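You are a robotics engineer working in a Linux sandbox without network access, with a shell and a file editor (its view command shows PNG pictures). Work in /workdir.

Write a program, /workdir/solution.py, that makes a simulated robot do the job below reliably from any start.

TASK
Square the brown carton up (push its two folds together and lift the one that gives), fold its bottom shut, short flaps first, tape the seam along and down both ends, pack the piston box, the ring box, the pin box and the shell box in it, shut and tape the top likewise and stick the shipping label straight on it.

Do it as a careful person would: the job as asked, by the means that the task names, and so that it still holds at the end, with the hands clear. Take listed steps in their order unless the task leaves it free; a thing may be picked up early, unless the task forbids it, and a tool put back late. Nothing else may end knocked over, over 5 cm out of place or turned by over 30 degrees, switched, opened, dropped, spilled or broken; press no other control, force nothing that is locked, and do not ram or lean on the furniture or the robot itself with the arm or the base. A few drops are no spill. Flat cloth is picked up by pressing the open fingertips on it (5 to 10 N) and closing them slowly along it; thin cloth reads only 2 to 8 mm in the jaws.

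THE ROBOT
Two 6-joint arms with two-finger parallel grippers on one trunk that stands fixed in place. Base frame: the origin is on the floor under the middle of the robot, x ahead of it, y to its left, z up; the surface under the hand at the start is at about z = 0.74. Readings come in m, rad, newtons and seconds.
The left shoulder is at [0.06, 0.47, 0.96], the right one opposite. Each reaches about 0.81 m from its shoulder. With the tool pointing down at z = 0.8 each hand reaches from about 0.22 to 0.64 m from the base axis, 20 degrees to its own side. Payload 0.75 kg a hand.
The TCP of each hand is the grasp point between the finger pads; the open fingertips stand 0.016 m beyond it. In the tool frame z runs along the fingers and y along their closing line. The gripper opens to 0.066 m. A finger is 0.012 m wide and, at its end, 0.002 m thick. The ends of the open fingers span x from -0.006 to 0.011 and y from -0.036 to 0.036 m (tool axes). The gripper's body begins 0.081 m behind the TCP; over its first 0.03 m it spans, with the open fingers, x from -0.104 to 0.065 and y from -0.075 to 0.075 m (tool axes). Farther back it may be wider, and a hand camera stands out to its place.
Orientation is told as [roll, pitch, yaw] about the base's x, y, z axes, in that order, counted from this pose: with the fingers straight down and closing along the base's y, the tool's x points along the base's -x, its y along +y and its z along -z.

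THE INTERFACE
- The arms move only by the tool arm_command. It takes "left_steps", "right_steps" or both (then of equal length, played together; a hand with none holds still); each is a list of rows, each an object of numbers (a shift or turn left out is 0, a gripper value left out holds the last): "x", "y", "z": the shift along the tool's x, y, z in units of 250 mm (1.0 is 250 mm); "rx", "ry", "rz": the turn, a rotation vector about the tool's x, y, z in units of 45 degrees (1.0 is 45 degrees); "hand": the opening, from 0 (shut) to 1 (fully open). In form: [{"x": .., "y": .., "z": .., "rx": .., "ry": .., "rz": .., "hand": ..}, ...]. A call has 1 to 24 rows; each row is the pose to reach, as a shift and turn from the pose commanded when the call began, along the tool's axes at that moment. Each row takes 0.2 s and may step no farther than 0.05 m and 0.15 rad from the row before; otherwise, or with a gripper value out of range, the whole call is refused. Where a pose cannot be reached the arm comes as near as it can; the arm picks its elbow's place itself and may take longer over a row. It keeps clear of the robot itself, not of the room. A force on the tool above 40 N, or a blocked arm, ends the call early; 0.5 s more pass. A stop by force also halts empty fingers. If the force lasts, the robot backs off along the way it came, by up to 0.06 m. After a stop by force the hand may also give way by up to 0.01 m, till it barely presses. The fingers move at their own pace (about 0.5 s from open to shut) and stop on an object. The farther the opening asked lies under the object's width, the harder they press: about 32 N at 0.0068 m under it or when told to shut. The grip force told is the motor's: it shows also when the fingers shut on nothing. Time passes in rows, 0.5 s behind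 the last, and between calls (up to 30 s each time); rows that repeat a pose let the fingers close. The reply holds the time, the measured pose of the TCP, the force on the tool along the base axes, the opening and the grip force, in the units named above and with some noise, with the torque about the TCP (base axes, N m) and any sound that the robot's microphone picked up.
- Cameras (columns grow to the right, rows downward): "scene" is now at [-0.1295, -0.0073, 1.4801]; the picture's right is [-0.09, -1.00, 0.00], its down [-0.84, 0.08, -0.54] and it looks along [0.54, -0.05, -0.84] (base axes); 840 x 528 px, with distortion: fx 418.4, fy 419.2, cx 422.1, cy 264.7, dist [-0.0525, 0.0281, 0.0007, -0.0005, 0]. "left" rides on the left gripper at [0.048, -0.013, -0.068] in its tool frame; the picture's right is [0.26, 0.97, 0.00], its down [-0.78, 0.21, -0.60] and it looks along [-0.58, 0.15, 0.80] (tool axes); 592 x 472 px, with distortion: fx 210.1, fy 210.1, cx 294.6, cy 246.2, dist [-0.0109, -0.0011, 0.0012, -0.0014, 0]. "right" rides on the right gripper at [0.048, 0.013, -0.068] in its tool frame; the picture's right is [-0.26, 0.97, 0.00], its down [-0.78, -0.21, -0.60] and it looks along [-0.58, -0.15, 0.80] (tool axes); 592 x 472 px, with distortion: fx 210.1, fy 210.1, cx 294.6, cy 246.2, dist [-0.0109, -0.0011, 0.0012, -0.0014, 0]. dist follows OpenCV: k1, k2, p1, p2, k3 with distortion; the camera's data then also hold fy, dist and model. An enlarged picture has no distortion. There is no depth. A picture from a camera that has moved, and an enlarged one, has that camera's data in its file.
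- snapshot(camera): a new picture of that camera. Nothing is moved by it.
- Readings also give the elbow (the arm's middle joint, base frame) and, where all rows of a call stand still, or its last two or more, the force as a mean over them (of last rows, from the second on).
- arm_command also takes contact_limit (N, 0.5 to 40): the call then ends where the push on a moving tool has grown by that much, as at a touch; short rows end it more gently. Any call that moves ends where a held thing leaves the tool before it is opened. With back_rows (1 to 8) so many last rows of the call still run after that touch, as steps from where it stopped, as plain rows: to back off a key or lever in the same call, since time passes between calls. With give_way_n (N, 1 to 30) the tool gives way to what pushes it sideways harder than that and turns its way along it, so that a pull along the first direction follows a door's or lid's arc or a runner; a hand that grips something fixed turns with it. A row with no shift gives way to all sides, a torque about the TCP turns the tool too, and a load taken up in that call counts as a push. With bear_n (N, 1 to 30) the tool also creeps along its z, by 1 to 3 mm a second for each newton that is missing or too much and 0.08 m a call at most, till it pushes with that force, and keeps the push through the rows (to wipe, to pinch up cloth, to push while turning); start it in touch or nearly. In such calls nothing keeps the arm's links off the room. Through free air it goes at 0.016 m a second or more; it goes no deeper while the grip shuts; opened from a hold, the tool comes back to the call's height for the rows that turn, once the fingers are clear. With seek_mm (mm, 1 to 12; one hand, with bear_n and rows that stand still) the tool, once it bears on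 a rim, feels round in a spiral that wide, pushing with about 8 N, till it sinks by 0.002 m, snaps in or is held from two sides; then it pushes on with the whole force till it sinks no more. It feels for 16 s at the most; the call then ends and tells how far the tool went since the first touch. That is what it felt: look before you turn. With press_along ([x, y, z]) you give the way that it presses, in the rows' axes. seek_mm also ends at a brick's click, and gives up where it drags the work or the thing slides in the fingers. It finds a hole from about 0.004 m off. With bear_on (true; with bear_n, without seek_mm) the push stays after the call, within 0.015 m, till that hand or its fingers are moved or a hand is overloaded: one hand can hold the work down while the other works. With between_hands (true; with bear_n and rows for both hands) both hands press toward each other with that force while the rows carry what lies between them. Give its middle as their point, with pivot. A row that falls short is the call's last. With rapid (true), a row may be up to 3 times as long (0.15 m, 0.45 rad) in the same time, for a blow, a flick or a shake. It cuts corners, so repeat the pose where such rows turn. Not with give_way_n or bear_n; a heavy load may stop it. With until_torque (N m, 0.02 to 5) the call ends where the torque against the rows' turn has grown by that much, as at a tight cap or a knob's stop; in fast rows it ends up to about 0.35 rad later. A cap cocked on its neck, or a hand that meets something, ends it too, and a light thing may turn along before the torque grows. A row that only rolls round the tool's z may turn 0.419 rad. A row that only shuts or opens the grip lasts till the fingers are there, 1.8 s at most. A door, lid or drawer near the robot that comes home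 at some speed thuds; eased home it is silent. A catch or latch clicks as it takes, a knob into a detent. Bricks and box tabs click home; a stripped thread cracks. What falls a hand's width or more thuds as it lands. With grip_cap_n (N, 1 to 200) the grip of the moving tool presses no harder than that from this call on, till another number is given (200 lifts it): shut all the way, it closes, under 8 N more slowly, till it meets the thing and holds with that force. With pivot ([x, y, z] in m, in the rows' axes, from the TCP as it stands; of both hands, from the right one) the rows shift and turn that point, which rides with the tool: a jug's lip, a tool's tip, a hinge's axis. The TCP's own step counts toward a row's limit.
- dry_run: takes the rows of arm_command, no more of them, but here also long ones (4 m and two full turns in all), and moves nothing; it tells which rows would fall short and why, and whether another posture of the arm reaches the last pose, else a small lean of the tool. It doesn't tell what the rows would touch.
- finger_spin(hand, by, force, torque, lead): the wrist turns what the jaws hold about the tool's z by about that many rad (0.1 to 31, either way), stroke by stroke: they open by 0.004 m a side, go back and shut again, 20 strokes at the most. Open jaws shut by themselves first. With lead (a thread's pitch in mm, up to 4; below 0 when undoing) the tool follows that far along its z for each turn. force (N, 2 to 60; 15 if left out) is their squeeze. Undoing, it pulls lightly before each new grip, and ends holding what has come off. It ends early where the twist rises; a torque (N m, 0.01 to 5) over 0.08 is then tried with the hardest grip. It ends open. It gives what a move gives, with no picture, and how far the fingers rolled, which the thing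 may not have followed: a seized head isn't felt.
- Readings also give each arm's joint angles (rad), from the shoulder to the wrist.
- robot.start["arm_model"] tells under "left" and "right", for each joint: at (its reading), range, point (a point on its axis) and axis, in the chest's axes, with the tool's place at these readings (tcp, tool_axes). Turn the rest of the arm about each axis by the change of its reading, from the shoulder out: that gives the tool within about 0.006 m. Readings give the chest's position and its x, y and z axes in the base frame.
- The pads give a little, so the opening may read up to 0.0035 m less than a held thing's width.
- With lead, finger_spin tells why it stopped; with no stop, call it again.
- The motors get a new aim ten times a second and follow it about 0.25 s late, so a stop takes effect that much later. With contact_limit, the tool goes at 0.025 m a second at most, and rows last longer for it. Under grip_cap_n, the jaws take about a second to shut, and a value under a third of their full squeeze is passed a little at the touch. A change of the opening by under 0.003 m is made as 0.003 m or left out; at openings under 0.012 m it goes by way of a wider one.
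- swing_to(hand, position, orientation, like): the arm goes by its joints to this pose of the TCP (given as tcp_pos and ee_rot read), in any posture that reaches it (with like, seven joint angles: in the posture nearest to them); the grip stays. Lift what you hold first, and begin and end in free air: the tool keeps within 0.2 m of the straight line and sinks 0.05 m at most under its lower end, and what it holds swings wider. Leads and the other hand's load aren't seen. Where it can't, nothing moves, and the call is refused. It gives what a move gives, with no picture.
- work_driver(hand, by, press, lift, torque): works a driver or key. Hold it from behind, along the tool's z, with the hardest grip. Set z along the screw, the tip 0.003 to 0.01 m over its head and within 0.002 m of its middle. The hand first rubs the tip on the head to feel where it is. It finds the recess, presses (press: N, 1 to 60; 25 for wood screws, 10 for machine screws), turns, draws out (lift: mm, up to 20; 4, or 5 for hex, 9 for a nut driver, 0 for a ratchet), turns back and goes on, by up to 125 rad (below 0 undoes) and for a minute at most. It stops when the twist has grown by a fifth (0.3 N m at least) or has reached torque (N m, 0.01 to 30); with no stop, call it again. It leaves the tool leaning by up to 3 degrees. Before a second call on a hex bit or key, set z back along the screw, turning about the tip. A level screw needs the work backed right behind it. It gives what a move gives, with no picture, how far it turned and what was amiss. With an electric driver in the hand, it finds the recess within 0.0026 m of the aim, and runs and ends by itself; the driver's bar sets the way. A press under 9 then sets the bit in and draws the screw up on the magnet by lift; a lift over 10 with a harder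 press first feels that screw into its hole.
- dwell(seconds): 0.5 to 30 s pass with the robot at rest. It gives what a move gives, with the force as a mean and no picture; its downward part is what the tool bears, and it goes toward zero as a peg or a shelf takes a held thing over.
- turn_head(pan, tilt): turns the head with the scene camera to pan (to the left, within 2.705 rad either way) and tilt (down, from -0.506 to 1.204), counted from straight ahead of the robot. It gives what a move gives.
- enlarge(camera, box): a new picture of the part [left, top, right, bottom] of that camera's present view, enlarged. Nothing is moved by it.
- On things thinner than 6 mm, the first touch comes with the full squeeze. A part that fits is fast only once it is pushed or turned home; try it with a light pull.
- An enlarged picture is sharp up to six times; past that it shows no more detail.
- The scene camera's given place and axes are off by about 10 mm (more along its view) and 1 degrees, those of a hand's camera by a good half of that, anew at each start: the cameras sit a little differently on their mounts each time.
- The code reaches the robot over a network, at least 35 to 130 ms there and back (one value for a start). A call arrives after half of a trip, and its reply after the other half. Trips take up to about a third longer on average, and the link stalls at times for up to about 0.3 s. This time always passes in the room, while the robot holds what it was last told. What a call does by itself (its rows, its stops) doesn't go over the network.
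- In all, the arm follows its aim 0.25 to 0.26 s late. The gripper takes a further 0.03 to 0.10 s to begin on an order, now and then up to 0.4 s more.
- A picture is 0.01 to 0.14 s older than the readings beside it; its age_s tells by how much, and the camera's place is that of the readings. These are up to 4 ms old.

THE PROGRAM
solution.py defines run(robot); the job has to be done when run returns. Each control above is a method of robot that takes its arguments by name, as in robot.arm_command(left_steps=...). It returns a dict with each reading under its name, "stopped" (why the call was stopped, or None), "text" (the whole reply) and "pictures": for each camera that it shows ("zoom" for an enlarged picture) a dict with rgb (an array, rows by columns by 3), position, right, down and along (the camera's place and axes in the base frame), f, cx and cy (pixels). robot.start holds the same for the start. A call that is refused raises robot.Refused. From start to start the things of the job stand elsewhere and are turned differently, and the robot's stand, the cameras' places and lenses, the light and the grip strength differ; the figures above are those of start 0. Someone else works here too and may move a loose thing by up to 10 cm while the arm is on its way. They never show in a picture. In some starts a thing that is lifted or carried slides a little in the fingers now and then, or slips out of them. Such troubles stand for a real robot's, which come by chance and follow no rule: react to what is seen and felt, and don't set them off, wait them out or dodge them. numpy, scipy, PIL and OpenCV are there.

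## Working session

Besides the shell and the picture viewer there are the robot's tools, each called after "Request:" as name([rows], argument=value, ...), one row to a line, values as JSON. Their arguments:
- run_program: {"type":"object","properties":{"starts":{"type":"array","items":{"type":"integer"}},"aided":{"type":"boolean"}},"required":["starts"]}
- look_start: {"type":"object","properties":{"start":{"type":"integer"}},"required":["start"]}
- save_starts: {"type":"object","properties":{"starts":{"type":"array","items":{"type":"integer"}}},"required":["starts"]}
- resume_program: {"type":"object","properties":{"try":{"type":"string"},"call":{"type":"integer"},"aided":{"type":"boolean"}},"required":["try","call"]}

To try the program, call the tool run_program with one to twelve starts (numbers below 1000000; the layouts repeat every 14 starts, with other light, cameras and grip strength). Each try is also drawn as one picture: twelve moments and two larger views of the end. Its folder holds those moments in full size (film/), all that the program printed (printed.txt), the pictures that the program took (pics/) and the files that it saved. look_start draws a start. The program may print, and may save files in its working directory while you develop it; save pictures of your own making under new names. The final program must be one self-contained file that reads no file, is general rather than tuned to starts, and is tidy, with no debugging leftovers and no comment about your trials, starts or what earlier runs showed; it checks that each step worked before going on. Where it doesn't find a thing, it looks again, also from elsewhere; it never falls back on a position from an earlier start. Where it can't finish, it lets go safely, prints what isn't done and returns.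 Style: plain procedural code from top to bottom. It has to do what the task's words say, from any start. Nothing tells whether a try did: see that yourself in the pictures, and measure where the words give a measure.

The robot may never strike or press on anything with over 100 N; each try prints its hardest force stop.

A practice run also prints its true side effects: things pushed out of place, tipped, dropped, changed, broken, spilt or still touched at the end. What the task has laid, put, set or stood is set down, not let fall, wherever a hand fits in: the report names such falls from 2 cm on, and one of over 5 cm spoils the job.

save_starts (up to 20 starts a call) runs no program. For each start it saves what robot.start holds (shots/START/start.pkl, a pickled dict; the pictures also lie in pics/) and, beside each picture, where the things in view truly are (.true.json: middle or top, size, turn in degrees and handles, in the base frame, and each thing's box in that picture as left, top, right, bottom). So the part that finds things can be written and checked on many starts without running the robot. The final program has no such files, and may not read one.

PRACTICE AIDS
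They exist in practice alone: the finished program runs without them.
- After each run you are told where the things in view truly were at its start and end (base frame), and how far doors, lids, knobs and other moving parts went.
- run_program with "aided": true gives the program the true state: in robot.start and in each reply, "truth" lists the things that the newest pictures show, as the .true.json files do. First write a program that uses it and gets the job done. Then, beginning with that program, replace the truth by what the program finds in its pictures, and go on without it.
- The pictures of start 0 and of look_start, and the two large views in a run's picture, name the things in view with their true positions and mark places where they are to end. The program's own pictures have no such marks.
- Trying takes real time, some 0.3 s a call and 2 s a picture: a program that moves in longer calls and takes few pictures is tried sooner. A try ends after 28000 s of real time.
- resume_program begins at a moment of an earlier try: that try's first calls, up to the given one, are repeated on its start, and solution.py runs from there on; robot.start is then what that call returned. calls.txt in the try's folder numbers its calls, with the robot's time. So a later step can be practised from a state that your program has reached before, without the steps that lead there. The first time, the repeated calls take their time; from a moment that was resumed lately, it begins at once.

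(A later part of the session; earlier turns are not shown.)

```bash
cd /workdir && cat src/c_paths.py src/e_tape.py
```

```text
# ---------------------------------------------------------------- the hands' paths
# C is the carton's frame on the table: x along it, toward the right hand's end. H is the height of its rim.

END = LENGTH / 2 + CARD
FOLDING = (10, 25, 40, 55, 70, 80, 90)
SPREADING = (14, -10, -35, -60, -85, -105, -125)


def tip_at(point, R):
    """The pose with the middle of the fingertips at this point."""
    return pose(point - R @ (0.004, 0, TIP), R)


def dragging_path(hand, A, B, tilt, roll):
    """Shut fingers come down on the flat carton at A, take it along to B and rise."""
    middle = blend(A, B, 0.5)
    point = apply(middle, (WIDTH / 2, 0, 0.009)) - (0, 0.1 * SIDE[hand], 0)
    T = tip_at(point, rot(vec(SIDE[hand], -0.8, 0), tilt) @ DOWN @ rot('z', roll * SIDE[hand]))
    path = [blend(A, B, t) @ inv(middle) @ T for t in np.linspace(0, 1, 7)]
    return [raised(path[0], 0.07)] + path + [raised(path[-1], 0.07)]


def opening_paths(F):
    """Both hands come down at the folds, push them together, and the right one raises its fold in an arc.

    Each path lists: above, down, five steps of pushing, six of raising, four of bending over, four of leaving."""
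    chisel = rot('y', -45) @ rot('z', 90) @ DOWN
    wedge = rot('y', 45) @ rot('z', 180) @ DOWN
    left = [(-0.014, 0.09), (-0.014, 0.0014)] + [(-0.002, 0.0014)] * 11 + [(-0.04, 0.005), (-0.1, 0.05)] + [(-0.12, 0.12)] * 6
    right = [(0.165, 0.09), (0.165, 0.0064)] + [(0.152, z) for z in (0.0064, 0.0064, 0.012, 0.022, 0.034)]
    arc = [(30, 0.138), (45, 0.14), (60, 0.14), (75, 0.14), (90, 0.14), (105, 0.14), (115, 0.13), (120, 0.13),
           (130, 0.13), (140, 0.13), (120, 0.14), (100, 0.14), (80, 0.16), (65, 0.2)]
    right += [(r * cos(a), 0.005 + r * sin(a)) for a, r in arc]
    return {'left': [F @ at_tip((x - LENGTH / 2, 0, z), chisel) for x, z in left],
            'right': [F @ at_tip((x + LENGTH / 2, 0, z), wedge) for x, z in right]}


def end_hold(hand, B, tilt, gap, roll):
    """Both fingertips at the hand's end wall. B is the middle of the walls, with y along the fingertips' line."""
    inward = vec(-SIDE[hand], 0, 0)
    R = rot('y', -SIDE[hand] * tilt) @ axes(inward, x=(0, 0, -1)) @ rot('z', roll)
    return B @ tip_at(-inward * (END + gap + 0.005 * abs(sin(tilt))), R)


def carry_path(hand, keys, roll):
    """Come down beside the end wall, hold it through the keys (pose, tilt), let go and rise."""
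    (first, tilt), (last, last_tilt) = keys[0], keys[-1]
    before, after = end_hold(hand, first, tilt, 0.028, roll), end_hold(hand, last, last_tilt, 0.028, roll)
    held = [end_hold(hand, B, angle, -0.002, roll) for B, angle in keys]
    return [raised(before, 0.07), before] + held + [after, raised(after, 0.07)]


def sliding(A, B, H):
    return [(raised(blend(A, B, t), H - 0.04), 64) for t in np.linspace(0, 1, 7)]


def standing_up(A, B):
    """From lying at A to standing at B on the flaps that point away from the robot."""
    keys = []
    for t in np.linspace(0, 1, 10):
        height = (ON_FLAPS - LONG_WALL / 2) * sin(90 * t) + (WIDTH / 2 + CARD) * cos(90 * t) + 0.015 * min(1, 4 * t)
        keys.append((raised(blend(A, B, t), height) @ pose(R=rot('x', 90 - 90 * t)) @ pose((0, 0.018, 0)), 35))
    return keys + [(raised(keys[-1][0], -0.016), 35)]


def turning_over(A, B, way):
    """From standing on the flaps at A, rolling over in the air, to standing on the bottom at B."""
    start, end = ON_FLAPS - LONG_WALL / 2, ON_BOTTOM - LONG_WALL / 2
    keys = [(raised(A, start), 35), (raised(B, start + 0.035), 35)]
    keys += [(raised(B, start + 0.035) @ pose(R=rot('x', way * a)), 35 * cos(a)) for a in range(15, 181, 15)]
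    return keys + [(raised(B, end + height) @ pose(R=rot('x', 180)), -35) for height in (0.02, -0.003)]


def straddle(hand, C, outside, z, roll):
    """The fingers across the hand's end wall, their middle so far outside of it."""
    s = SIDE[hand]
    R = rot('y', s * 10) @ axes((0, 0, -1), y=(1, 0, 0)) @ rot('z', roll)
    return C @ tip_at(vec(s * (LENGTH / 2 + outside), 0, z), R)


def short_flap_path(hand, C, H, roll):
    """The inner finger of the open hand lays the short flap over, then both fingers straddle flap and wall."""
    inner = [(0.035, 0.12), (0.035, 0.06), (0.01, 0.06), (-0.02, 0.055), (-0.043, 0.035), (-0.05, 0.012), (-0.047, -0.025),
             (-0.034, -0.042)]
    return [straddle(hand, C, u + OPEN / 2, H - 0.003 + z, roll) for u, z in inner]


def flap_point(side, H, angle, radius, outside):
    """A point beside the long flap on the side of +y (1) or -y (-1) that has turned inward by the angle."""
    return vec(0, side * (WIDTH / 2 - radius * sin(angle) + outside * cos(angle)),
               H + radius * cos(angle) + outside * sin(angle))


def from_side(side, slope, skew=0):
    """The tool pointing across the carton from that side, so many degrees downward and turned toward its +x."""
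    return rot('z', side * skew) @ axes((0, -side * cos(slope), -sin(slope)), x=(0, -side * sin(slope), cos(slope)))


def long_flap_path(hand, C, H, start, skew, roll):
    """Shut fingers come down outside the hand's long flap, get behind it and follow it round until it is flat."""
    side, path = -SIDE[hand], []
    steps = [(start, 0.09), (start, 0.06), (0.6 * start, 0.06), (0.2 * start, 0.06)] + [(a, 0.06 - a / 5000) for a in FOLDING]
    for angle, radius in steps:
        R = from_side(1, 35, skew) if hand == 'left' else from_side(-1, 55, skew * np.clip((70 - angle) / 110, 0, 1))
        along = 0.01 if hand == 'right' and radius > 0.06 and angle < -45 else -0.02
        path.append(C @ tip_at(flap_point(side, H, angle, radius, 0.008) + (along, 0, 0), R @ rot('z', roll)))
    return [shifted(path[0], C[:3, :3] @ (0, side * 0.01, 0.05))] + path


def presser(C, y, z, skew):
    """The left fingers, shut and lying low, with their tips at this place on top of the carton."""
    return C @ tip_at(vec(-0.02, y, z + 0.005), from_side(1, 27, skew))


def spreading_path(hand, C, H, side, roll):
    """A fingertip draws the long flap on that side outward and bends it down."""
    path = []
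    for angle in SPREADING:
        R = rot('x', 8 * (side < 0)) @ rot('y', SIDE[hand] * 33) @ axes((0, 0, -1), y=(0, 1, 0)) @ rot('z', roll)
        path.append(C @ tip_at(flap_point(side, H, angle, 0.06, -0.002), R))
    return [raised(path[0], 0.06)] + path


def gun_hold(droop):
    """The tool in the gun's frame: on the handle's front, the gun's nose hanging down by the angle."""
    return pose((0.038, 0, 0.002), rot('y', -droop) @ rot('z', 180) @ DOWN)


def rolling_gun(C, x, z, pitch, normal):
    """The gun's pose with its roller touching this place in the seam's plane, pointing along the pitch."""
    R = axes((0, -1, 0), x=(cos(pitch), 0, sin(pitch)))
    return C @ pose(vec(x + 0.012 * cos(normal), 0, z + 0.012 * sin(normal)) - R @ ROLLER, R)


def tape_course(H):
    """The roller's way over the carton in four legs: x, z, the gun's pitch, the face's normal and the push."""
    top = H + 0.002
    up = [(END + 0.022, H - 0.058, 220, 0, 0)] + [(END, H - z, 220, 0, 5.5) for z in (0.058, 0.04, 0.02, 0, -0.012, -0.024)]
    up += [(0.097, top, 240, 90, 2), (0.097, top, 265, 90, 9), (0.08, top, 270, 90, 11), (0.06, top, 270, 90, 11)]
    along = [(x, top, 275, 90, 12) for x in (0.03, -0.02, -0.06, -0.09)] + [(-0.1, top, 290, 90, 8), (-0.1, top, 305, 90, 2)]
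    down = [(-END - 0.012, top, 320, 135, 0), (-END - 0.006, H - 0.008, 325, 180, 0), (-END - 0.003, H - 0.026, 325, 180, 0)]
    down += [(-END, H - z, 325, 180, 5.5) for z in (0.03, 0.04, 0.062 if H == ON_FLAPS else 0.054, 0.035, 0.014)]
    off = [(-END - 0.006, H - 0.012, 322, 180, 0), (-END - 0.012, H, 310, 180, 0), (-END - 0.012, H + 0.075, 290, 180, 0)]
    return up, along, down, off


# ---------------------------------------------------------------- shutting and taping

GUN_MASS, GUN_CENTRE, GUN_NOSE, DROOP = 0.48, vec(0.11, 0.01, 0), pose((0.245, -0.0335, -GUN_HEIGHT)), 45


def hold_seam(C, H, before, y, force):
    """Lift the left fingers, take them across the carton from one place to another, and keep them pressing there."""
    T = presser(C, y, H, S['skew'])
    advance({'left': [presser(C, before, H + 0.014, S['skew']), raised(T, 0.014), raised(T, 0.004),
                      pushing('left', T, vec(0, 0, -force))]}, 0.05)
    if measured('left')[2, 3] - T[2, 3] > 0.009:
        raise Trouble('the long flaps do not lie flat')


def fold_long_flaps(C, H):
    """Fold the long flaps down in turn, the other hand backing the carton, and leave the left fingers on the seam."""
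    start = min(*S['long flaps'], 0) - 15
    S['skew'] = choose(SKEWS, lambda skew: seam_margin(C, H, start, skew, obstacles()))
    paths = {'left': long_flap_path('left', C, H, start, S['skew'], 0),
             'right': best_path('right', near_flap_paths(C, H, start), 0)}
    goto({'left': paths['left'] + [presser(C, y, H, S['skew']) for y in (-0.016, 0.05)], 'right': paths['right']},
         dict.fromkeys(HANDS, 0))
    check_standing()
    advance({hand: paths[hand][1:5] for hand in HANDS}, 0.07)
    advance({'left': pushing('left', raised(paths['left'][4], -0.03), -3 * C[:3, 1])}, 0.05)
    for hand in HANDS[::-1]:
        arc = [pushing(hand, T, (4 + a / 12) * C[:3, :3] @ (0, SIDE[hand] * cos(a), -sin(a)))
               for a, T in zip(FOLDING, paths[hand][5:])]
        advance({hand: paths[hand][4:5] + arc}, 0.05)
        if abs(measured(hand)[2, 3] - paths[hand][-1][2, 3]) > 0.01:
            raise Trouble('a long flap does not come to lie flat')
    S['flaps'] = SHUT
    hold_seam(C, H, 0.033, -0.016, 12)
    advance({'right': [raised(paths['right'][-1], 0.01), shifted(paths['right'][-1], C[:3, :3] @ (0, -0.04, 0.08))]}, 0.1)
    park('right')
    see_standing()
    if min(S['long flaps']) < 75:
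        raise Trouble('a long flap sprang open')


def lifting_arc(G, hold):
    """The hand's way from the lying gun until that stands on its nose and lies in the jaws as the hold has it."""
    droop = np.degrees(np.arctan2(hold[0, 2], -hold[2, 2]))
    return [G @ GUN_NOSE @ pose(R=rot('y', a)) @ inv(GUN_NOSE) @ pose(hold[:3, 3], rot('y', droop - a) @ hold[:3, :3])
            for a in np.linspace(0, droop, 6)]


def lifting_path(G, hold):
    arc = lifting_arc(G, hold)
    return [raised(arc[0], 0.12)] + arc + [raised(arc[-1], 0.12)]


def within_wrist(G, hold, room):
    """The lying gun's pose, turned about the grip by as little as leaves the wrist this much room to lift it."""
    turned = [G @ pose(hold[:3, 3], rot('z', angle)) @ pose(-hold[:3, 3]) for angle in sorted(range(-12, 13), key=abs)]
    return choose(turned, lambda G: min(best_posture('right', lifting_path(G, hold))[1] / room,
                                        min(gap_between(solid, S['things']['feeder']) for solid in gun_solids(G)) / 0.01))


def gun_in_hand():
    return measured('right') @ inv(S['gun hold'])


def bear_gun(hold):
    S['gun hold'] = hold
    S['load']['right'] = (GUN_MASS, apply(inv(hold), GUN_CENTRE))


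def check_gun():
    if not 0.012 < opening_of('right') < 0.027:
        lose('right', 'tape gun')


def carry_gun(path, solids):
    """Swing the held gun to the start of the hand's path, by the way that keeps it farthest from the solids."""
    now, q = S['q']['right'], best_posture('right', path)[0]
    if q is None:
        raise Trouble('the right arm cannot reach')
    points = apply(inv(S['gun hold']), np.vstack([corners(solid) for solid in gun_solids(np.eye(4))]))

    def room(postures):
        line = np.vstack([np.linspace(a, b, 12) for a, b in zip([now] + postures, postures)])
        swept = np.vstack([apply(forward('right', between), points) for between in line])
        return min([swept[:, 2].min() - TABLE] + [distance_to(swept, solid) for solid in solids]) / 0.04

    ways = [[q]] + [[np.r_[parking(a)[:5], b[5]], q] for a in (now, q) for b in (q, now)]
    ways += [[parking(now), parking(q), q]]
    stopped = swing({'right': choose(ways, room)}, 0.16)
    check_gun()
    if stopped:
        raise Trouble('the tape gun met something on its way')


def take_gun(G):
    """Grip the handle lightly, raise it until the gun stands on its nose, then grip hard and lift."""
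    hold = gun_hold(DROOP)
    goto({'right': lifting_path(within_wrist(G, hold, 0.02), hold)}, {'right': OPEN})
    G = fit_gun(look('right'), G, LYING_SPREAD, 0.01)
    if G is None:
        raise Trouble('the tape gun is no longer where it was')
    if 'tape gun' not in S['dropped']:
        S['gun home'] = G
    above, *arc, lifted = lifting_path(within_wrist(G, hold, 0.02), hold)
    goto({'right': [above, *arc, lifted]})
    advance({'right': [raised(arc[0], 0.05), arc[0]]}, 0.07)
    squeeze({'right': 0}, grip_cap_n=10)
    if not 0.012 < opening_of('right') < 0.027:
        squeeze({'right': OPEN}, grip_cap_n=200)
        raise Trouble('the grip missed the tape gun')
    S['load']['right'] = (0.3, np.zeros(3))
    move({'right': arc[1:]}, 0.07)
    squeeze({'right': 0}, grip_cap_n=200)
    bear_gun(hold)
    S['held'] = ('right', put_gun_back)
    move({'right': lifted}, 0.1)
    check_gun()


def measure_gun():
    """See how the gun lies in the jaws. Returns whether that could be told."""
    view, hold = look_closely(look(), apply(gun_in_hand(), (0.09, 0, 0)), 0.19), S['gun hold']
    for turn in (0, -10, 10, -20, 20):
        guess = measured('right') @ inv(pose(hold[:3, 3], rot('y', turn) @ hold[:3, :3]))
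        G = fit_gun(view, guess, (0.008, 0.003, 0.008, 0.04, 0.2, 0.04), 0.025)
        if G is not None:
            bear_gun(inv(G) @ measured('right'))
            return True
    return False


def rolling(C, x, z, pitch, normal, force):
    """The aim at which the roller presses on the carton, given that the gun yields a little in the jaws."""
    hold, G = S['gun hold'], rolling_gun(C, x, z, pitch, normal)
    push = -force * C[:3, :3] @ (cos(normal), 0, sin(normal))
    grasp, roller, centre = apply(G, [hold[:3, 3], ROLLER, GUN_CENTRE])
    torque = G[:3, 2] @ (np.cross(roller - grasp, -push) + np.cross(centre - grasp, (0, 0, -9.81 * GUN_MASS)))
    yielded = rot('z', -9 * np.sign(torque) * max(0, abs(torque) - 0.45))
    return pressing('right', G @ pose(hold[:3, 3], yielded @ hold[:3, :3]), push, roller)


def roll(C, leg, speed=0.04):
    """Lead the roller along one leg of its course. Returns what was heard."""
    S['heard'] = ''
    stopped = move({'right': [rolling(C, *step) for step in leg]}, speed, turn=0.3)
    check_gun()
    if stopped:
        raise Trouble('the tape gun was stopped: %s' % stopped)
    return S['heard']


def hovering(C, H):
    return rolling_gun(C, 0.19, H + 0.03, 250, 0) @ S['gun hold']


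def lay_tape(C, H):
    """Roll the tape up the far end, along the seam and down the near end, and cut it."""
    up, along, down, off = tape_course(H)
    solids = obstacles('gun') + [standing_solid(C, H)]
    course = [hovering(C, H)] + [rolling_gun(C, *step[:4]) @ S['gun hold'] for step in up + along + down + off]
    carry_gun(course, solids)
    if not measure_gun():
        raise Trouble('the tape gun does not lie right in the hand')
    roll(C, [(END + 0.032, *up[0][1:])], 0.08)
    roll(C, up)
    hold_seam(C, H, -0.016, 0.05, 20)
    roll(C, along)
    roll(C, down)
    roll(C, off)
    roll(C, [(0, H + 0.1, 275, 90, 0), (0.17, H + 0.1, 260, 90, 0)], 0.1)
    advance({'left': presser(C, 0.07, H + 0.06, S['skew'])}, 0.1)
    park('left')


def put_gun_back():
    """Stand the gun on its nose where it lay, lower the handle and let go."""
    G = within_wrist(S['gun home'], S['gun hold'], 0.09)
    path = lifting_path(G, S['gun hold'])[::-1]
    carry_gun(path, obstacles('gun') + [standing_solid(S['carton'], ON_FLAPS)])
    measure_gun()
    arc = lifting_arc(G, S['gun hold'])[::-1]
    move({'right': [raised(arc[0], 0.03), arc[0]]}, 0.07)
    S['load']['right'] = (0.3, np.zeros(3))
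    squeeze({'right': 0}, grip_cap_n=10)
    move({'right': arc[1:]}, 0.06)
    S['load']['right'], S['held'] = NO_LOAD, None
    squeeze({'right': 0.05}, grip_cap_n=200)
    advance({'right': raised(arc[-1], 0.12)}, 0.1)
    park('right')


def tidy_gun():
    """Make sure that the gun lies where it belongs."""
    for _ in range(3):
        G, home = see_gun(), S['gun home']
        if np.linalg.norm(apply(G, GUN_CENTRE) - apply(home, GUN_CENTRE)) < 0.033 and G[:3, 0] @ home[:3, 0] > cos(22):
            S['dropped'].discard('tape gun')
            return
        S['dropped'].add('tape gun')
        take_gun(G)
        put_gun_back()
    raise Trouble('the tape gun does not come to lie at its place')


def taped_share(view, C, spots, half):
    """The share of these spots of the carton at which the picture shows tape rather than bare card."""
    patches = [drawn(view, [block(C @ pose(point), -half, half)]) for point in spots]
    return np.mean([(patch & view['orange']).sum() > (patch & view['brown'] & ~view['orange']).sum() for patch in patches])


def seam_share(C, H):
    seam = [(x, 0, H + CARD) for x in np.linspace(-0.09, 0.09, 10)]
    return taped_share(look_closely(look(), apply(C, seam[4]), 0.13), C, seam, vec(0.008, 0.014, 0))


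def well_taped():
    """Look at the seam from above and at each end with the hand on its side."""
    C, H = see_standing(), S['rim']
    if seam_share(C, H) < 1:
        return False
    paths = {hand: best_path(hand, [[raised(T, 0.08), T] for T in (
        end_hold(hand, raised(C, H), tilt, 0.065, roll) for tilt in (55, 70) for roll in ROLLS)]) for hand in HANDS}
    goto(paths, dict.fromkeys(HANDS, OPEN))
    advance({hand: paths[hand][1] for hand in HANDS}, 0.12)
    ends = [taped_share(look(hand), C, [(SIDE[hand] * END, 0, H - z) for z in (0.012, 0.025, 0.038)], vec(0, 0.014, 0.005))
            for hand in HANDS]
    advance({hand: paths[hand][0] for hand in HANDS}, 0.12)
    park()
    return min(ends) == 1


def shut_and_tape():
    """Fold the short flaps, then the long ones, and tape the seam."""
    if S['flaps'] != SHUT:
        fold_short_flaps()
    elif well_taped():
        return
    G = see_gun()
    see_label()
    if taping_margin(S['taping']) < 0.3:
        S['taping'] = taping_place()
    fold_long_flaps(slide(S['taping']), S['rim'])
    if min(rolling_margins(S['carton'], S['rim'])) < 0:
        raise Trouble('the carton has shifted out of reach of the tape gun')
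    take_gun(G)
    check_standing()
    lay_tape(S['carton'], S['rim'])
    put_gun_back()
    if not well_taped():
        raise Trouble('the tape does not run all along the seam and down both ends')
```

```bash
cd /workdir && cat src/f_pack.py src/g_label.py src/h_run.py dev/hooks.py dev/x.sh dev/ed.py
```

```text
# ---------------------------------------------------------------- turning over and packing

# Each box's place on the carton's floor, the side that the hand's back is turned to, its tilt and its lean.
SLOTS = {'piston box': (0.0, -0.041, -1, -3, 0), 'ring box': (0.038, 0.037, 1, -7, -10),
         'pin box': (-0.03, 0.007, 1, 0, 5), 'shell box': (-0.025, 0.048, 1, -11, 2)}


def bottom_is_up():
    return seam_share(see_standing(), ON_FLAPS) > 0.5


def turn_over():
    """Roll the carton over between the hands, so that it stands on its taped bottom."""
    if bottom_is_up():
        S.update(rim=ON_FLAPS, flaps=SHUT)
        C = slide(S['packing'])
        options = [{hand: carry_path(hand, turning_over(C, S['packing'], way), roll) for hand, roll in zip(HANDS, rolls)}
                   for way in (1, -1) for rolls in itertools.product(ROLLS, ROLLS)]
        paths = choose(options, lambda paths: min(margin(hand, paths[hand], OPEN, obstacles()) for hand in HANDS))
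        goto(paths, dict.fromkeys(HANDS, 0.06))
        check_standing()
        S.update(rim=ON_BOTTOM, flaps=UPRIGHT)
        carry(paths, 5)
        if bottom_is_up():
            raise Trouble('the carton did not turn over')


def spread_long_flaps():
    """Bend the long flaps outward to make room for the hand."""
    C = see_standing()
    if moved(C, S['packing'], 0.025, 8):
        C = slide(S['packing'])
    options = [{hand: spreading_path(hand, C, ON_BOTTOM, side * SIDE[hand], roll) for hand, roll in zip(HANDS, rolls)}
               for side in (1, -1) for rolls in itertools.product(ROLLS, ROLLS)]
    paths = choose(options, lambda paths: min(margin(hand, paths[hand], 0, obstacles()) for hand in HANDS))
    goto(paths, dict.fromkeys(HANDS, 0))
    check_standing()
    advance({hand: paths[hand][1] for hand in HANDS}, 0.06)
    advance({hand: paths[hand][2:] for hand in HANDS}, 0.06)
    call('dwell', seconds=3)
    advance({hand: [paths[hand][-3], raised(paths[hand][-4], 0.08)] for hand in HANDS}, 0.08)
    park()
    S['flaps'] = SPREAD
    see_standing()
    if max(S['long flaps']) > -40:
        raise Trouble('a long flap did not stay open')


def slot_path(name, C, half):
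    """The left hand's way down to the box's place, with the fingers along the carton."""
    x, y, side, tilt, lean = SLOTS[name]
    height = 2 * CARD + 0.003 + half[2] + max(half[:2]) * abs(sin(lean))
    T = C @ pose((x, y, height), rot('y', lean) @ rot('z', 90 * side)) @ box_hold(half, tilt, 0)
    inner = shifted(T, C[:3, :3] @ (-0.3 * x, -0.2 * y, 0))
    return [aloft('left', inner), raised(inner, 0.12), raised(inner, 0.085), T]


def packing_hold(name, solids):
    """A hold across the box's longest side that suits its place in the carton, or None."""
    B, half = S['things'][name][0]
    holds = [(hold, width) for hold, width in box_holds(half, [SLOTS[name][3]]) if width > 2 * max(half[:2]) - 0.001]
    scores = [margin('left', from_above('left', B @ hold), OPEN, solids) for hold, _ in holds]
    return holds[np.argmax(scores)] if max(scores) > 0.3 else None


def shows_inside(view, name, C):
    """Whether the picture shows the box's colour within the carton."""
    floor, mouth = (drawn(view, [block(raised(C, z), (-0.095, -0.068, 0), (0.095, 0.068, 0.001))]) for z in (0.03, ON_BOTTOM))
    return (view[BOXES[name][0]] & floor & mouth).sum() > 30


def lies_inside(name, C):
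    """Look into the carton from above with the left hand."""
    path = slot_path('pin box', C, vec(*BOXES['pin box'][1]) / 2)[:2]
    goto({'left': path}, {'left': OPEN})
    advance({'left': path[1]}, 0.1)
    inside = shows_inside(look('left'), name, C)
    advance({'left': path[0]}, 0.15)
    park()
    return inside


def pack_box(name):
    C = see_standing()
    if name in S['dropped'] and lies_inside(name, C):
        del S['things'][name]
        return
    if moved(C, S['packing'], 0.03, 10):
        C = slide(S['packing'])
    carton = (raised(C, ON_FLAPS / 2), vec(END, WIDTH / 2 + FLAP, ON_FLAPS / 2))
    see_box(name)
    if packing_hold(name, obstacles(name) + [carton]) is None:
        shift_box(name, [(carton[0], carton[1] + 0.05)], [carton])
    hold = packing_hold(name, obstacles(name) + [carton])
    if hold is None:
        raise Trouble('the left hand cannot take the %s' % name)
    path = slot_path(name, C, S['things'][name][0][1])
    pick_box('left', name, *hold)
    check_standing()
    put_box('left', name, path, hold[1])
    if not shows_inside(look('left'), name, C):
        lose('left', name)
    advance({'left': path[0]}, 0.15)
    park()
    del S['things'][name]


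# ---------------------------------------------------------------- the label

LABEL_JAWS, LAYING_TILT, LABEL_DROOP = 0.028, 25, 38


def label_hold(tilt, skew, roll):
    """The tool in the label's frame: one finger over its overhanging end and one under it."""
    R = rot('y', tilt) @ rot('z', skew) @ axes((1, 0, 0), y=(0, 0, 1)) @ rot('z', roll)
    return tip_at(vec(BITE - LABEL_SIZE[0] / 2, 0, 0), R)


def drawing_path(L, tilt, skew, roll):
    """Over the feeder to look, down before it, in to the label's end, and back and up with it."""
    R = rot('z', skew) @ label_hold(55, 0, roll)[:3, :3]
    return [L @ tip_at(vec(-0.015, 0, 0) - 0.115 * R[:, 2], R)] + [
        L @ shifted(label_hold(tilt, skew, roll), (x, 0, z))
        for x, z in ((-0.04, 0.002), (0, 0.002), (-0.015, 0.012), (-0.035, 0.05), (-0.07, 0.15))]


def label_place(C, skew):
    """Where the label belongs: along the top flap that leaves the hand more room, with its x toward the left hand."""
    return C @ pose((0, -0.033 if skew < 0 else 0.033, ON_BOTTOM + CARD), rot('z', 180))


def laying_path(place, hold, droop=LABEL_DROOP):
    """The hanging end of the label touches down first; the hand then sinks and draws back so that it lies flat."""
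    drop = -label_thirds(np.eye(4), droop, FROM_JAWS)[-1][2, 3]
    return [place @ shifted(hold, (0.1 - np.sqrt(0.1 ** 2 - min(z, drop) ** 2), 0, z))
            for z in (0.14, drop + 0.018, *np.linspace(drop - 0.003, 0.012, 5))]


def smoother(place, x, z, roll):
    """The left fingertips over the label's middle line."""
    return place @ tip_at(vec(x, 0, z + 0.003), rot('y', 40) @ rot('z', roll) @ DOWN)


def take_label():
    """Pinch the end of the label that stands out of the feeder and draw it off."""
    C, L = slide(S['packing']), see_label()
    solids = obstacles('feeder') + [feeder_solids(L)[0], standing_solid(C, ON_BOTTOM)]
    options = itertools.product((12, 17, 22), (0, -20, 20, -35, 35, -45, -55, 45), ROLLS)
    tilt, skew, roll = choose(options, lambda option: min(
        margin('right', drawing_path(L, *option), LABEL_JAWS, solids) / 0.4,
        margin('right', laying_path(label_place(C, option[1]), label_hold(LAYING_TILT, *option[1:])), 0, solids) / 0.25))
    goto({'right': drawing_path(L, tilt, skew, roll)}, {'right': LABEL_JAWS})
    now = find_label(look('right'))
    if now is not None and moved(now, L, 0.02, 8):
        raise Trouble('the label is no longer where it was')
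    path = drawing_path(L if now is None else now, tilt, skew, roll)
    advance({'right': path[1]}, 0.08)
    advance({'right': shifted(path[2], settle('right', path[1]))}, 0.04)
    settle('right', path[2])
    squeeze({'right': 0})
    S['label skew'], S['label hold'] = skew, label_hold(LAYING_TILT, skew, roll)
    advance({'right': path[3:]}, 0.05)


def dab(place, spots, roll):
    """Press the label down at each of these spots along it, and keep pressing at the last."""
    for x in spots:
        advance({'left': [raised(measured('left'), 0.008), smoother(place, x, 0.01, roll), smoother(place, x, 0.002, roll),
                          pushing('left', smoother(place, x, 0, roll), vec(0, 0, -5))]}, 0.05)


def lay_label():
    """See how the label hangs in the jaws, lay it on the carton and press it down while the jaws let go."""
    if S['label hold'] is None:
        take_label()
    place, hold = label_place(see_standing(), S['label skew']), S['label hold']
    roll = choose(ROLLS, lambda roll: margin('left', [smoother(place, x, 0, roll) for x in (0.05, -0.05)], 0))
    goto({'right': laying_path(place, hold)})
    check_standing()
    advance({'right': laying_path(place, hold)[1]}, 0.06)
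    L = measured('right') @ inv(hold)
    seen = fit_label(look_closely(look(), L[:3, 3], 0.11), L, LABEL_DROOP)
    if seen is None:
        S['label hold'] = None
        raise Trouble('the label is not in the hand')
    hold = inv(seen[0]) @ measured('right')
    path = laying_path(place, hold, seen[1])
    advance({'right': path[1]}, 0.03)
    shift = settle('right', path[1])
    advance({'right': [shifted(T, shift) for T in path[2:]]}, 0.03)
    goto({'left': [smoother(place, x, z, roll) for x, z in ((0.048, 0.06), (0.048, 0), (-0.048, 0))]}, {'left': 0})
    dab(place, (0.048, 0.029, 0.01), roll)
    squeeze({'right': 0.012})
    S['label hold'] = None
    move({'right': [place @ shifted(hold, (x, 0, z)) for x, z in ((-0.012, 0.012), (-0.035, 0.014), (-0.07, 0.06))]}, 0.03)
    park('right')
    dab(place, (-0.01, -0.029, -0.048), roll)
    advance({'left': smoother(place, -0.048, 0.06, roll)}, 0.06)
    park()


def check_label():
    place = label_place(see_standing(), S['label skew'])
    seen = fit_label(look_closely(look(), place[:3, 3], 0.11), place, 0)
    if seen is None or moved(seen[0], place, 0.02, 5) or abs(seen[1]) > 6:
        raise Trouble('the label does not lie flat and straight on the carton')


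# ---------------------------------------------------------------- the job

STEPS = [('find the carton', calibrate), ('make room', clear_bench), ('square the carton up', square_up),
         ('stand it on its top', stand_up), ('shut and tape the bottom', shut_and_tape),
         ('put the tape gun down', tidy_gun), ('turn the carton over', turn_over), ('open its top', spread_long_flaps),
         *[('pack the ' + name, pack_box, name) for name in BOXES],
         ('shut and tape the top', shut_and_tape), ('put the tape gun back', tidy_gun),
         ('stick the label on', lay_label), ('check the label', check_label)]


def let_go():
    """Put back what the hands hold; what cannot be put back is lowered until it rests."""
    try:
        persist(withdraw)
    except Trouble:
        pass
    hand = S['held'][0] if S['held'] else 'right'
    if S['held'] or S['label hold'] is not None:
        T = measured(hand)
        move({hand: raised(T, TABLE + 0.02 - T[2, 3])}, 0.025, contact_limit=12)
        squeeze({hand: OPEN})
        S['held'] = None
        withdraw()


def run(robot):
    steps = list(STEPS)
    try:
        wake(robot)
        while steps:
            persist(*steps[0][1:])
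            steps.pop(0)
        print('The carton is packed, taped and labelled.')
    except Trouble:
        print('Not done: %s.' % ', '.join(step[0] for step in steps))
        try:
            let_go()
        except MISHAPS as trouble:
            print('Letting go: %s' % trouble)


# ======== development hooks
import pickle, os, sys, time
np.set_printoptions(precision=3, suppress=True, linewidth=200)
DEV = {'n': 0, 'truth': {}, 'seen': [], 'pics': 0}
KNOWN = {'clock', 'chest position', 'chest axes', 'head pan, tilt'} | {h + '_' + k for h in HANDS for k in ('tcp_pos', 'ee_rot', 'wrist_force', 'wrist_torque', 'opening', 'grasp_force', 'joint angles', 'elbow')}
_call = call
def call(name, **args):
    r = _call(name, **args); DEV['n'] += 1
    if 'truth' in r:
        DEV['seen'] = [t['name'] for t in r['truth']]; DEV['truth'].update({t['name']: t for t in r['truth']})
    with open('log.pkl', 'ab') as f:
        pickle.dump((DEV['n'], name, args, {k: v for k, v in r.items() if k != 'pictures'}, {k: S[k] for k in ('aim', 'q', 'offset', 'mount', 'load')}), f)
    who = next((f.name for f in __import__('traceback').extract_stack()[-2::-1] if f.name not in ('play', 'move', 'swing', 'goto', 'squeeze', 'advance', 'park', 'call')), '')
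    if r.get('stopped'): (note if who == 'fold_short_flaps' and 'held thing' in r['stopped'] else print)('  #%d %s STOPPED: %s' % (DEV['n'], who, r['stopped'][:90]))
    extra = [l for l in r['text'].split('\n') if l.split(':')[0] not in KNOWN and 'allow a turn' not in l and l != 'taken' and 'of its own' not in l and not l.startswith('stop') and 'mean force' not in l]
    if extra: (note if who == 'roll' and 'heard' in extra[0] else print)('  #%d %s: %s' % (DEV['n'], who, ' | '.join(extra)[:230]))
    return r
def mark(tag=''):
    keep = {k: ({a: b for a, b in v.items() if a != 'pictures'} if k == 'now' else v) for k, v in S.items() if k != 'robot'}
    pickle.dump((keep, DEV), open('state_%d.pkl' % DEV['n'], 'wb')); print('MARK', DEV['n'], tag, 't=%.0f' % S['now']['clock'])
def resume(robot, run, n):
    s, d = pickle.load(open('/workdir/runs/%s/state_%d.pkl' % (run, n), 'rb')); S['adrift']=set(); S.update(s); DEV.update(d); S['robot'] = robot
    if 'clock' in robot.start: S['now'] = robot.start
def show(*hands, tag=''):
    for hand in hands or HANDS:
        M = measured(hand); A = S['aim'][hand]; r = S['now']
        print('#%d %s %s' % (DEV['n'], tag, hand[0]), M[:3, 3], 'lag', np.round((A[:3, 3] - M[:3, 3]) * 1000).astype(int), np.round(np.degrees(M[:3, :3] @ turn_between(M, A))).astype(int), 'F', np.round(r[hand + '_wrist_force']).astype(int), 'o %.1f' % (r[hand + '_opening'] * 1000), 'BRANCH' if np.abs(joints(hand) - S['q'][hand]).max() > 0.5 else '')
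def angles(tag=''):
    out = ['%s=%.0f' % (''.join(w[0] for w in n.split()[2:]), DEV['truth'][n]['now']) for n in DEV['seen'] if abs(DEV['truth'][n].get('now', 0)) > 1.5]
    c = DEV['truth'].get('brown carton', {})
    print('#%d %s' % (DEV['n'], tag), ' '.join(sorted(out)), c.get('centre'), c.get('yaw'), c.get('tilt'))
def snap(point=None, radius=0.2, tag=''):
    look() if point is None else look_closely(S.get('head') or look(), np.array(point, float), radius); angles(tag)
def xyz(T): return '(%.3f %.3f %.0f)'%(T[0,3],T[1,3],heading(T[:3,0]))
from scipy.optimize import least_squares
def carton_true():
    t = DEV['truth']['brown carton']; return t
def true_gun(prior):
    t = DEV['truth']['red tape gun']
    def res(v):
        G = prior @ nudge(v); y = np.radians(t['yaw'])
        return np.r_[(G[:3, 3] - t['handles'][0]) / 3e-4, (apply(G, (0.0934, 0.017, 0)) - t['centre']) / 3e-4,
                     (np.degrees(np.arccos(G[2, 2])) - t.get('tilt', 0)) / 0.3, (G[1, 0] * np.cos(y) - G[0, 0] * np.sin(y)) / 0.004, v[3:] / 0.1]
    return prior @ nudge(least_squares(res, np.zeros(6)).x)
def gun_report(tag=''):
    if 'red tape gun' not in DEV['seen']: return print('#%d %s (gun unseen)' % (DEV['n'], tag))
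    B = gun_in_hand(); G = true_gun(B); g = inv(S['carton']) @ G; b = inv(S['carton']) @ B; h = inv(G) @ measured('right'); t = DEV['truth'].get('brown carton', {})
    print('#%d %s roller' % (DEV['n'], tag), np.round(apply(g, ROLLER) * 1000).astype(int), 'believed', np.round(apply(b, ROLLER) * 1000).astype(int), 'phi %.0f side %.0f twist %.0f droop %.0f' % (np.degrees(np.arctan2(g[2, 0], g[0, 0])) % 360, np.degrees(np.arcsin(g[1, 0])), np.degrees(np.arcsin(g[1, 1])), np.degrees(np.arctan2(h[0, 2], -h[2, 2]))), t.get('centre'), t.get('yaw'))
def boxes():
    for n in BOXES:
        t = DEV['truth'].get(n)
        if t: print('   ', n, np.round(apply(inv(S['carton']), t['centre']) * 1000).astype(int), 'yaw %.0f tilt %s' % (wrap(t['yaw'] - heading(S['carton'][:3, 0]), 180), t.get('tilt')), '' if n in DEV['seen'] else '(old)')
def mark(tag=''):
    keep = {k: ({a: b for a, b in v.items() if a != 'pictures'} if k == 'now' else v) for k, v in S.items() if k != 'robot'}
    if keep.get('held'): keep['held'] = (keep['held'][0], keep['held'][1].__name__, *keep['held'][2:])
    pickle.dump((keep, DEV), open('state_%d.pkl' % DEV['n'], 'wb')); note('MARK', DEV['n'], tag, 't=%.0f' % S['now']['clock'])
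def note(*a):
    with open('notes.txt', 'a') as f: _print(*a, file=f)
_print = print
def print(*a):
    note(*a)
    if not DEV.get('quiet'): _print('#%d' % DEV['n'] if a and not str(a[0]).lstrip().startswith('#') else '', *a)
def quietly(f, *a):
    DEV['quiet'] = True
    try: f(*a)
    finally: DEV['quiet'] = False
def resume(robot, run, n):
    s, d = pickle.load(open('/workdir/runs/%s/state_%d.pkl' % (run, n), 'rb')); S['alarms'] = 0; S.update(s); DEV.update(d); S['robot'] = robot
    if S.get('held'): S['held'] = (S['held'][0], globals()[S['held'][1]], *S['held'][2:])
    if 'clock' in robot.start: S['now'] = robot.start
def go_on(run, n, first, last=99):
    """make run() continue a try at step `first`"""
    global wake
    wake = lambda robot: resume(robot, run, n)
    STEPS[:] = STEPS[first:last]
_persist = persist
ALL = [s[1:] for s in STEPS]
def persist(step, *args):
    top = any(s[1] is step for s in STEPS)
    if top: mark(step.__name__ + ' ' + ' '.join(map(str, args)))
    r = _persist(step, *args)
    if top and step.__name__ in ('square_up', 'stand_up', 'shut_and_tape', 'turn_over', 'spread_long_flaps') and DEV['truth']: quietly(angles, '=')
    if top and step.__name__ == 'clear_bench': note('plan', xyz(S['opening']), xyz(S['packing']), xyz(S['taping']))
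    if top and args == ('shell box',) and DEV['truth']: quietly(boxes)
    return r
_roll = roll
def roll(C, leg, speed=0.04):
    h = _roll(C, leg, speed)
    if len(leg) > 3 and DEV['truth']: quietly(gun_report, 'leg')
    return h
def go_at(run, n, at, first, last=99, **changes):
    """like go_on, but at call `at`, with the state kept at call n"""
    global wake
    def wake(robot):
        resume(robot, run, n); DEV['n'] = at; S.update(changes); halted()
        for hand in HANDS: anchor(hand)
    STEPS[:] = STEPS[first:last]
_print2 = print
def print(*a):
    e = sys.exc_info()[1]
    if e is not None and not isinstance(e, Trouble): _print2('BUG', ''.join(__import__('traceback').format_exception(e)[-3:])[-500:])
    _print2(*a)
#!/bin/bash
# x.sh exp.py : solution.py = src + hooks + experiment
cd /workdir; cat src/*.py dev/hooks.py "$@" > solution.py; python3 -m py_compile solution.py
def sub(f, a, b, n=1):
    s=open(f).read(); assert s.count(a)>=1, (f,a); 
    if n==1: assert s.count(a)==1,(f,a,s.count(a))
    open(f,'w').write(s.replace(a,b))
def between(f,a,b,new):
    s=open(f).read(); i=s.index(a); j=s.index(b,i) if b else len(s); open(f,'w').write(s[:i]+new+s[j:])
A,B,C,D,E,F,G,R=['/workdir/src/%s.py'%n for n in 'a_motion b_vision c_paths d_steps e_tape f_pack g_label h_run'.split()]
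```

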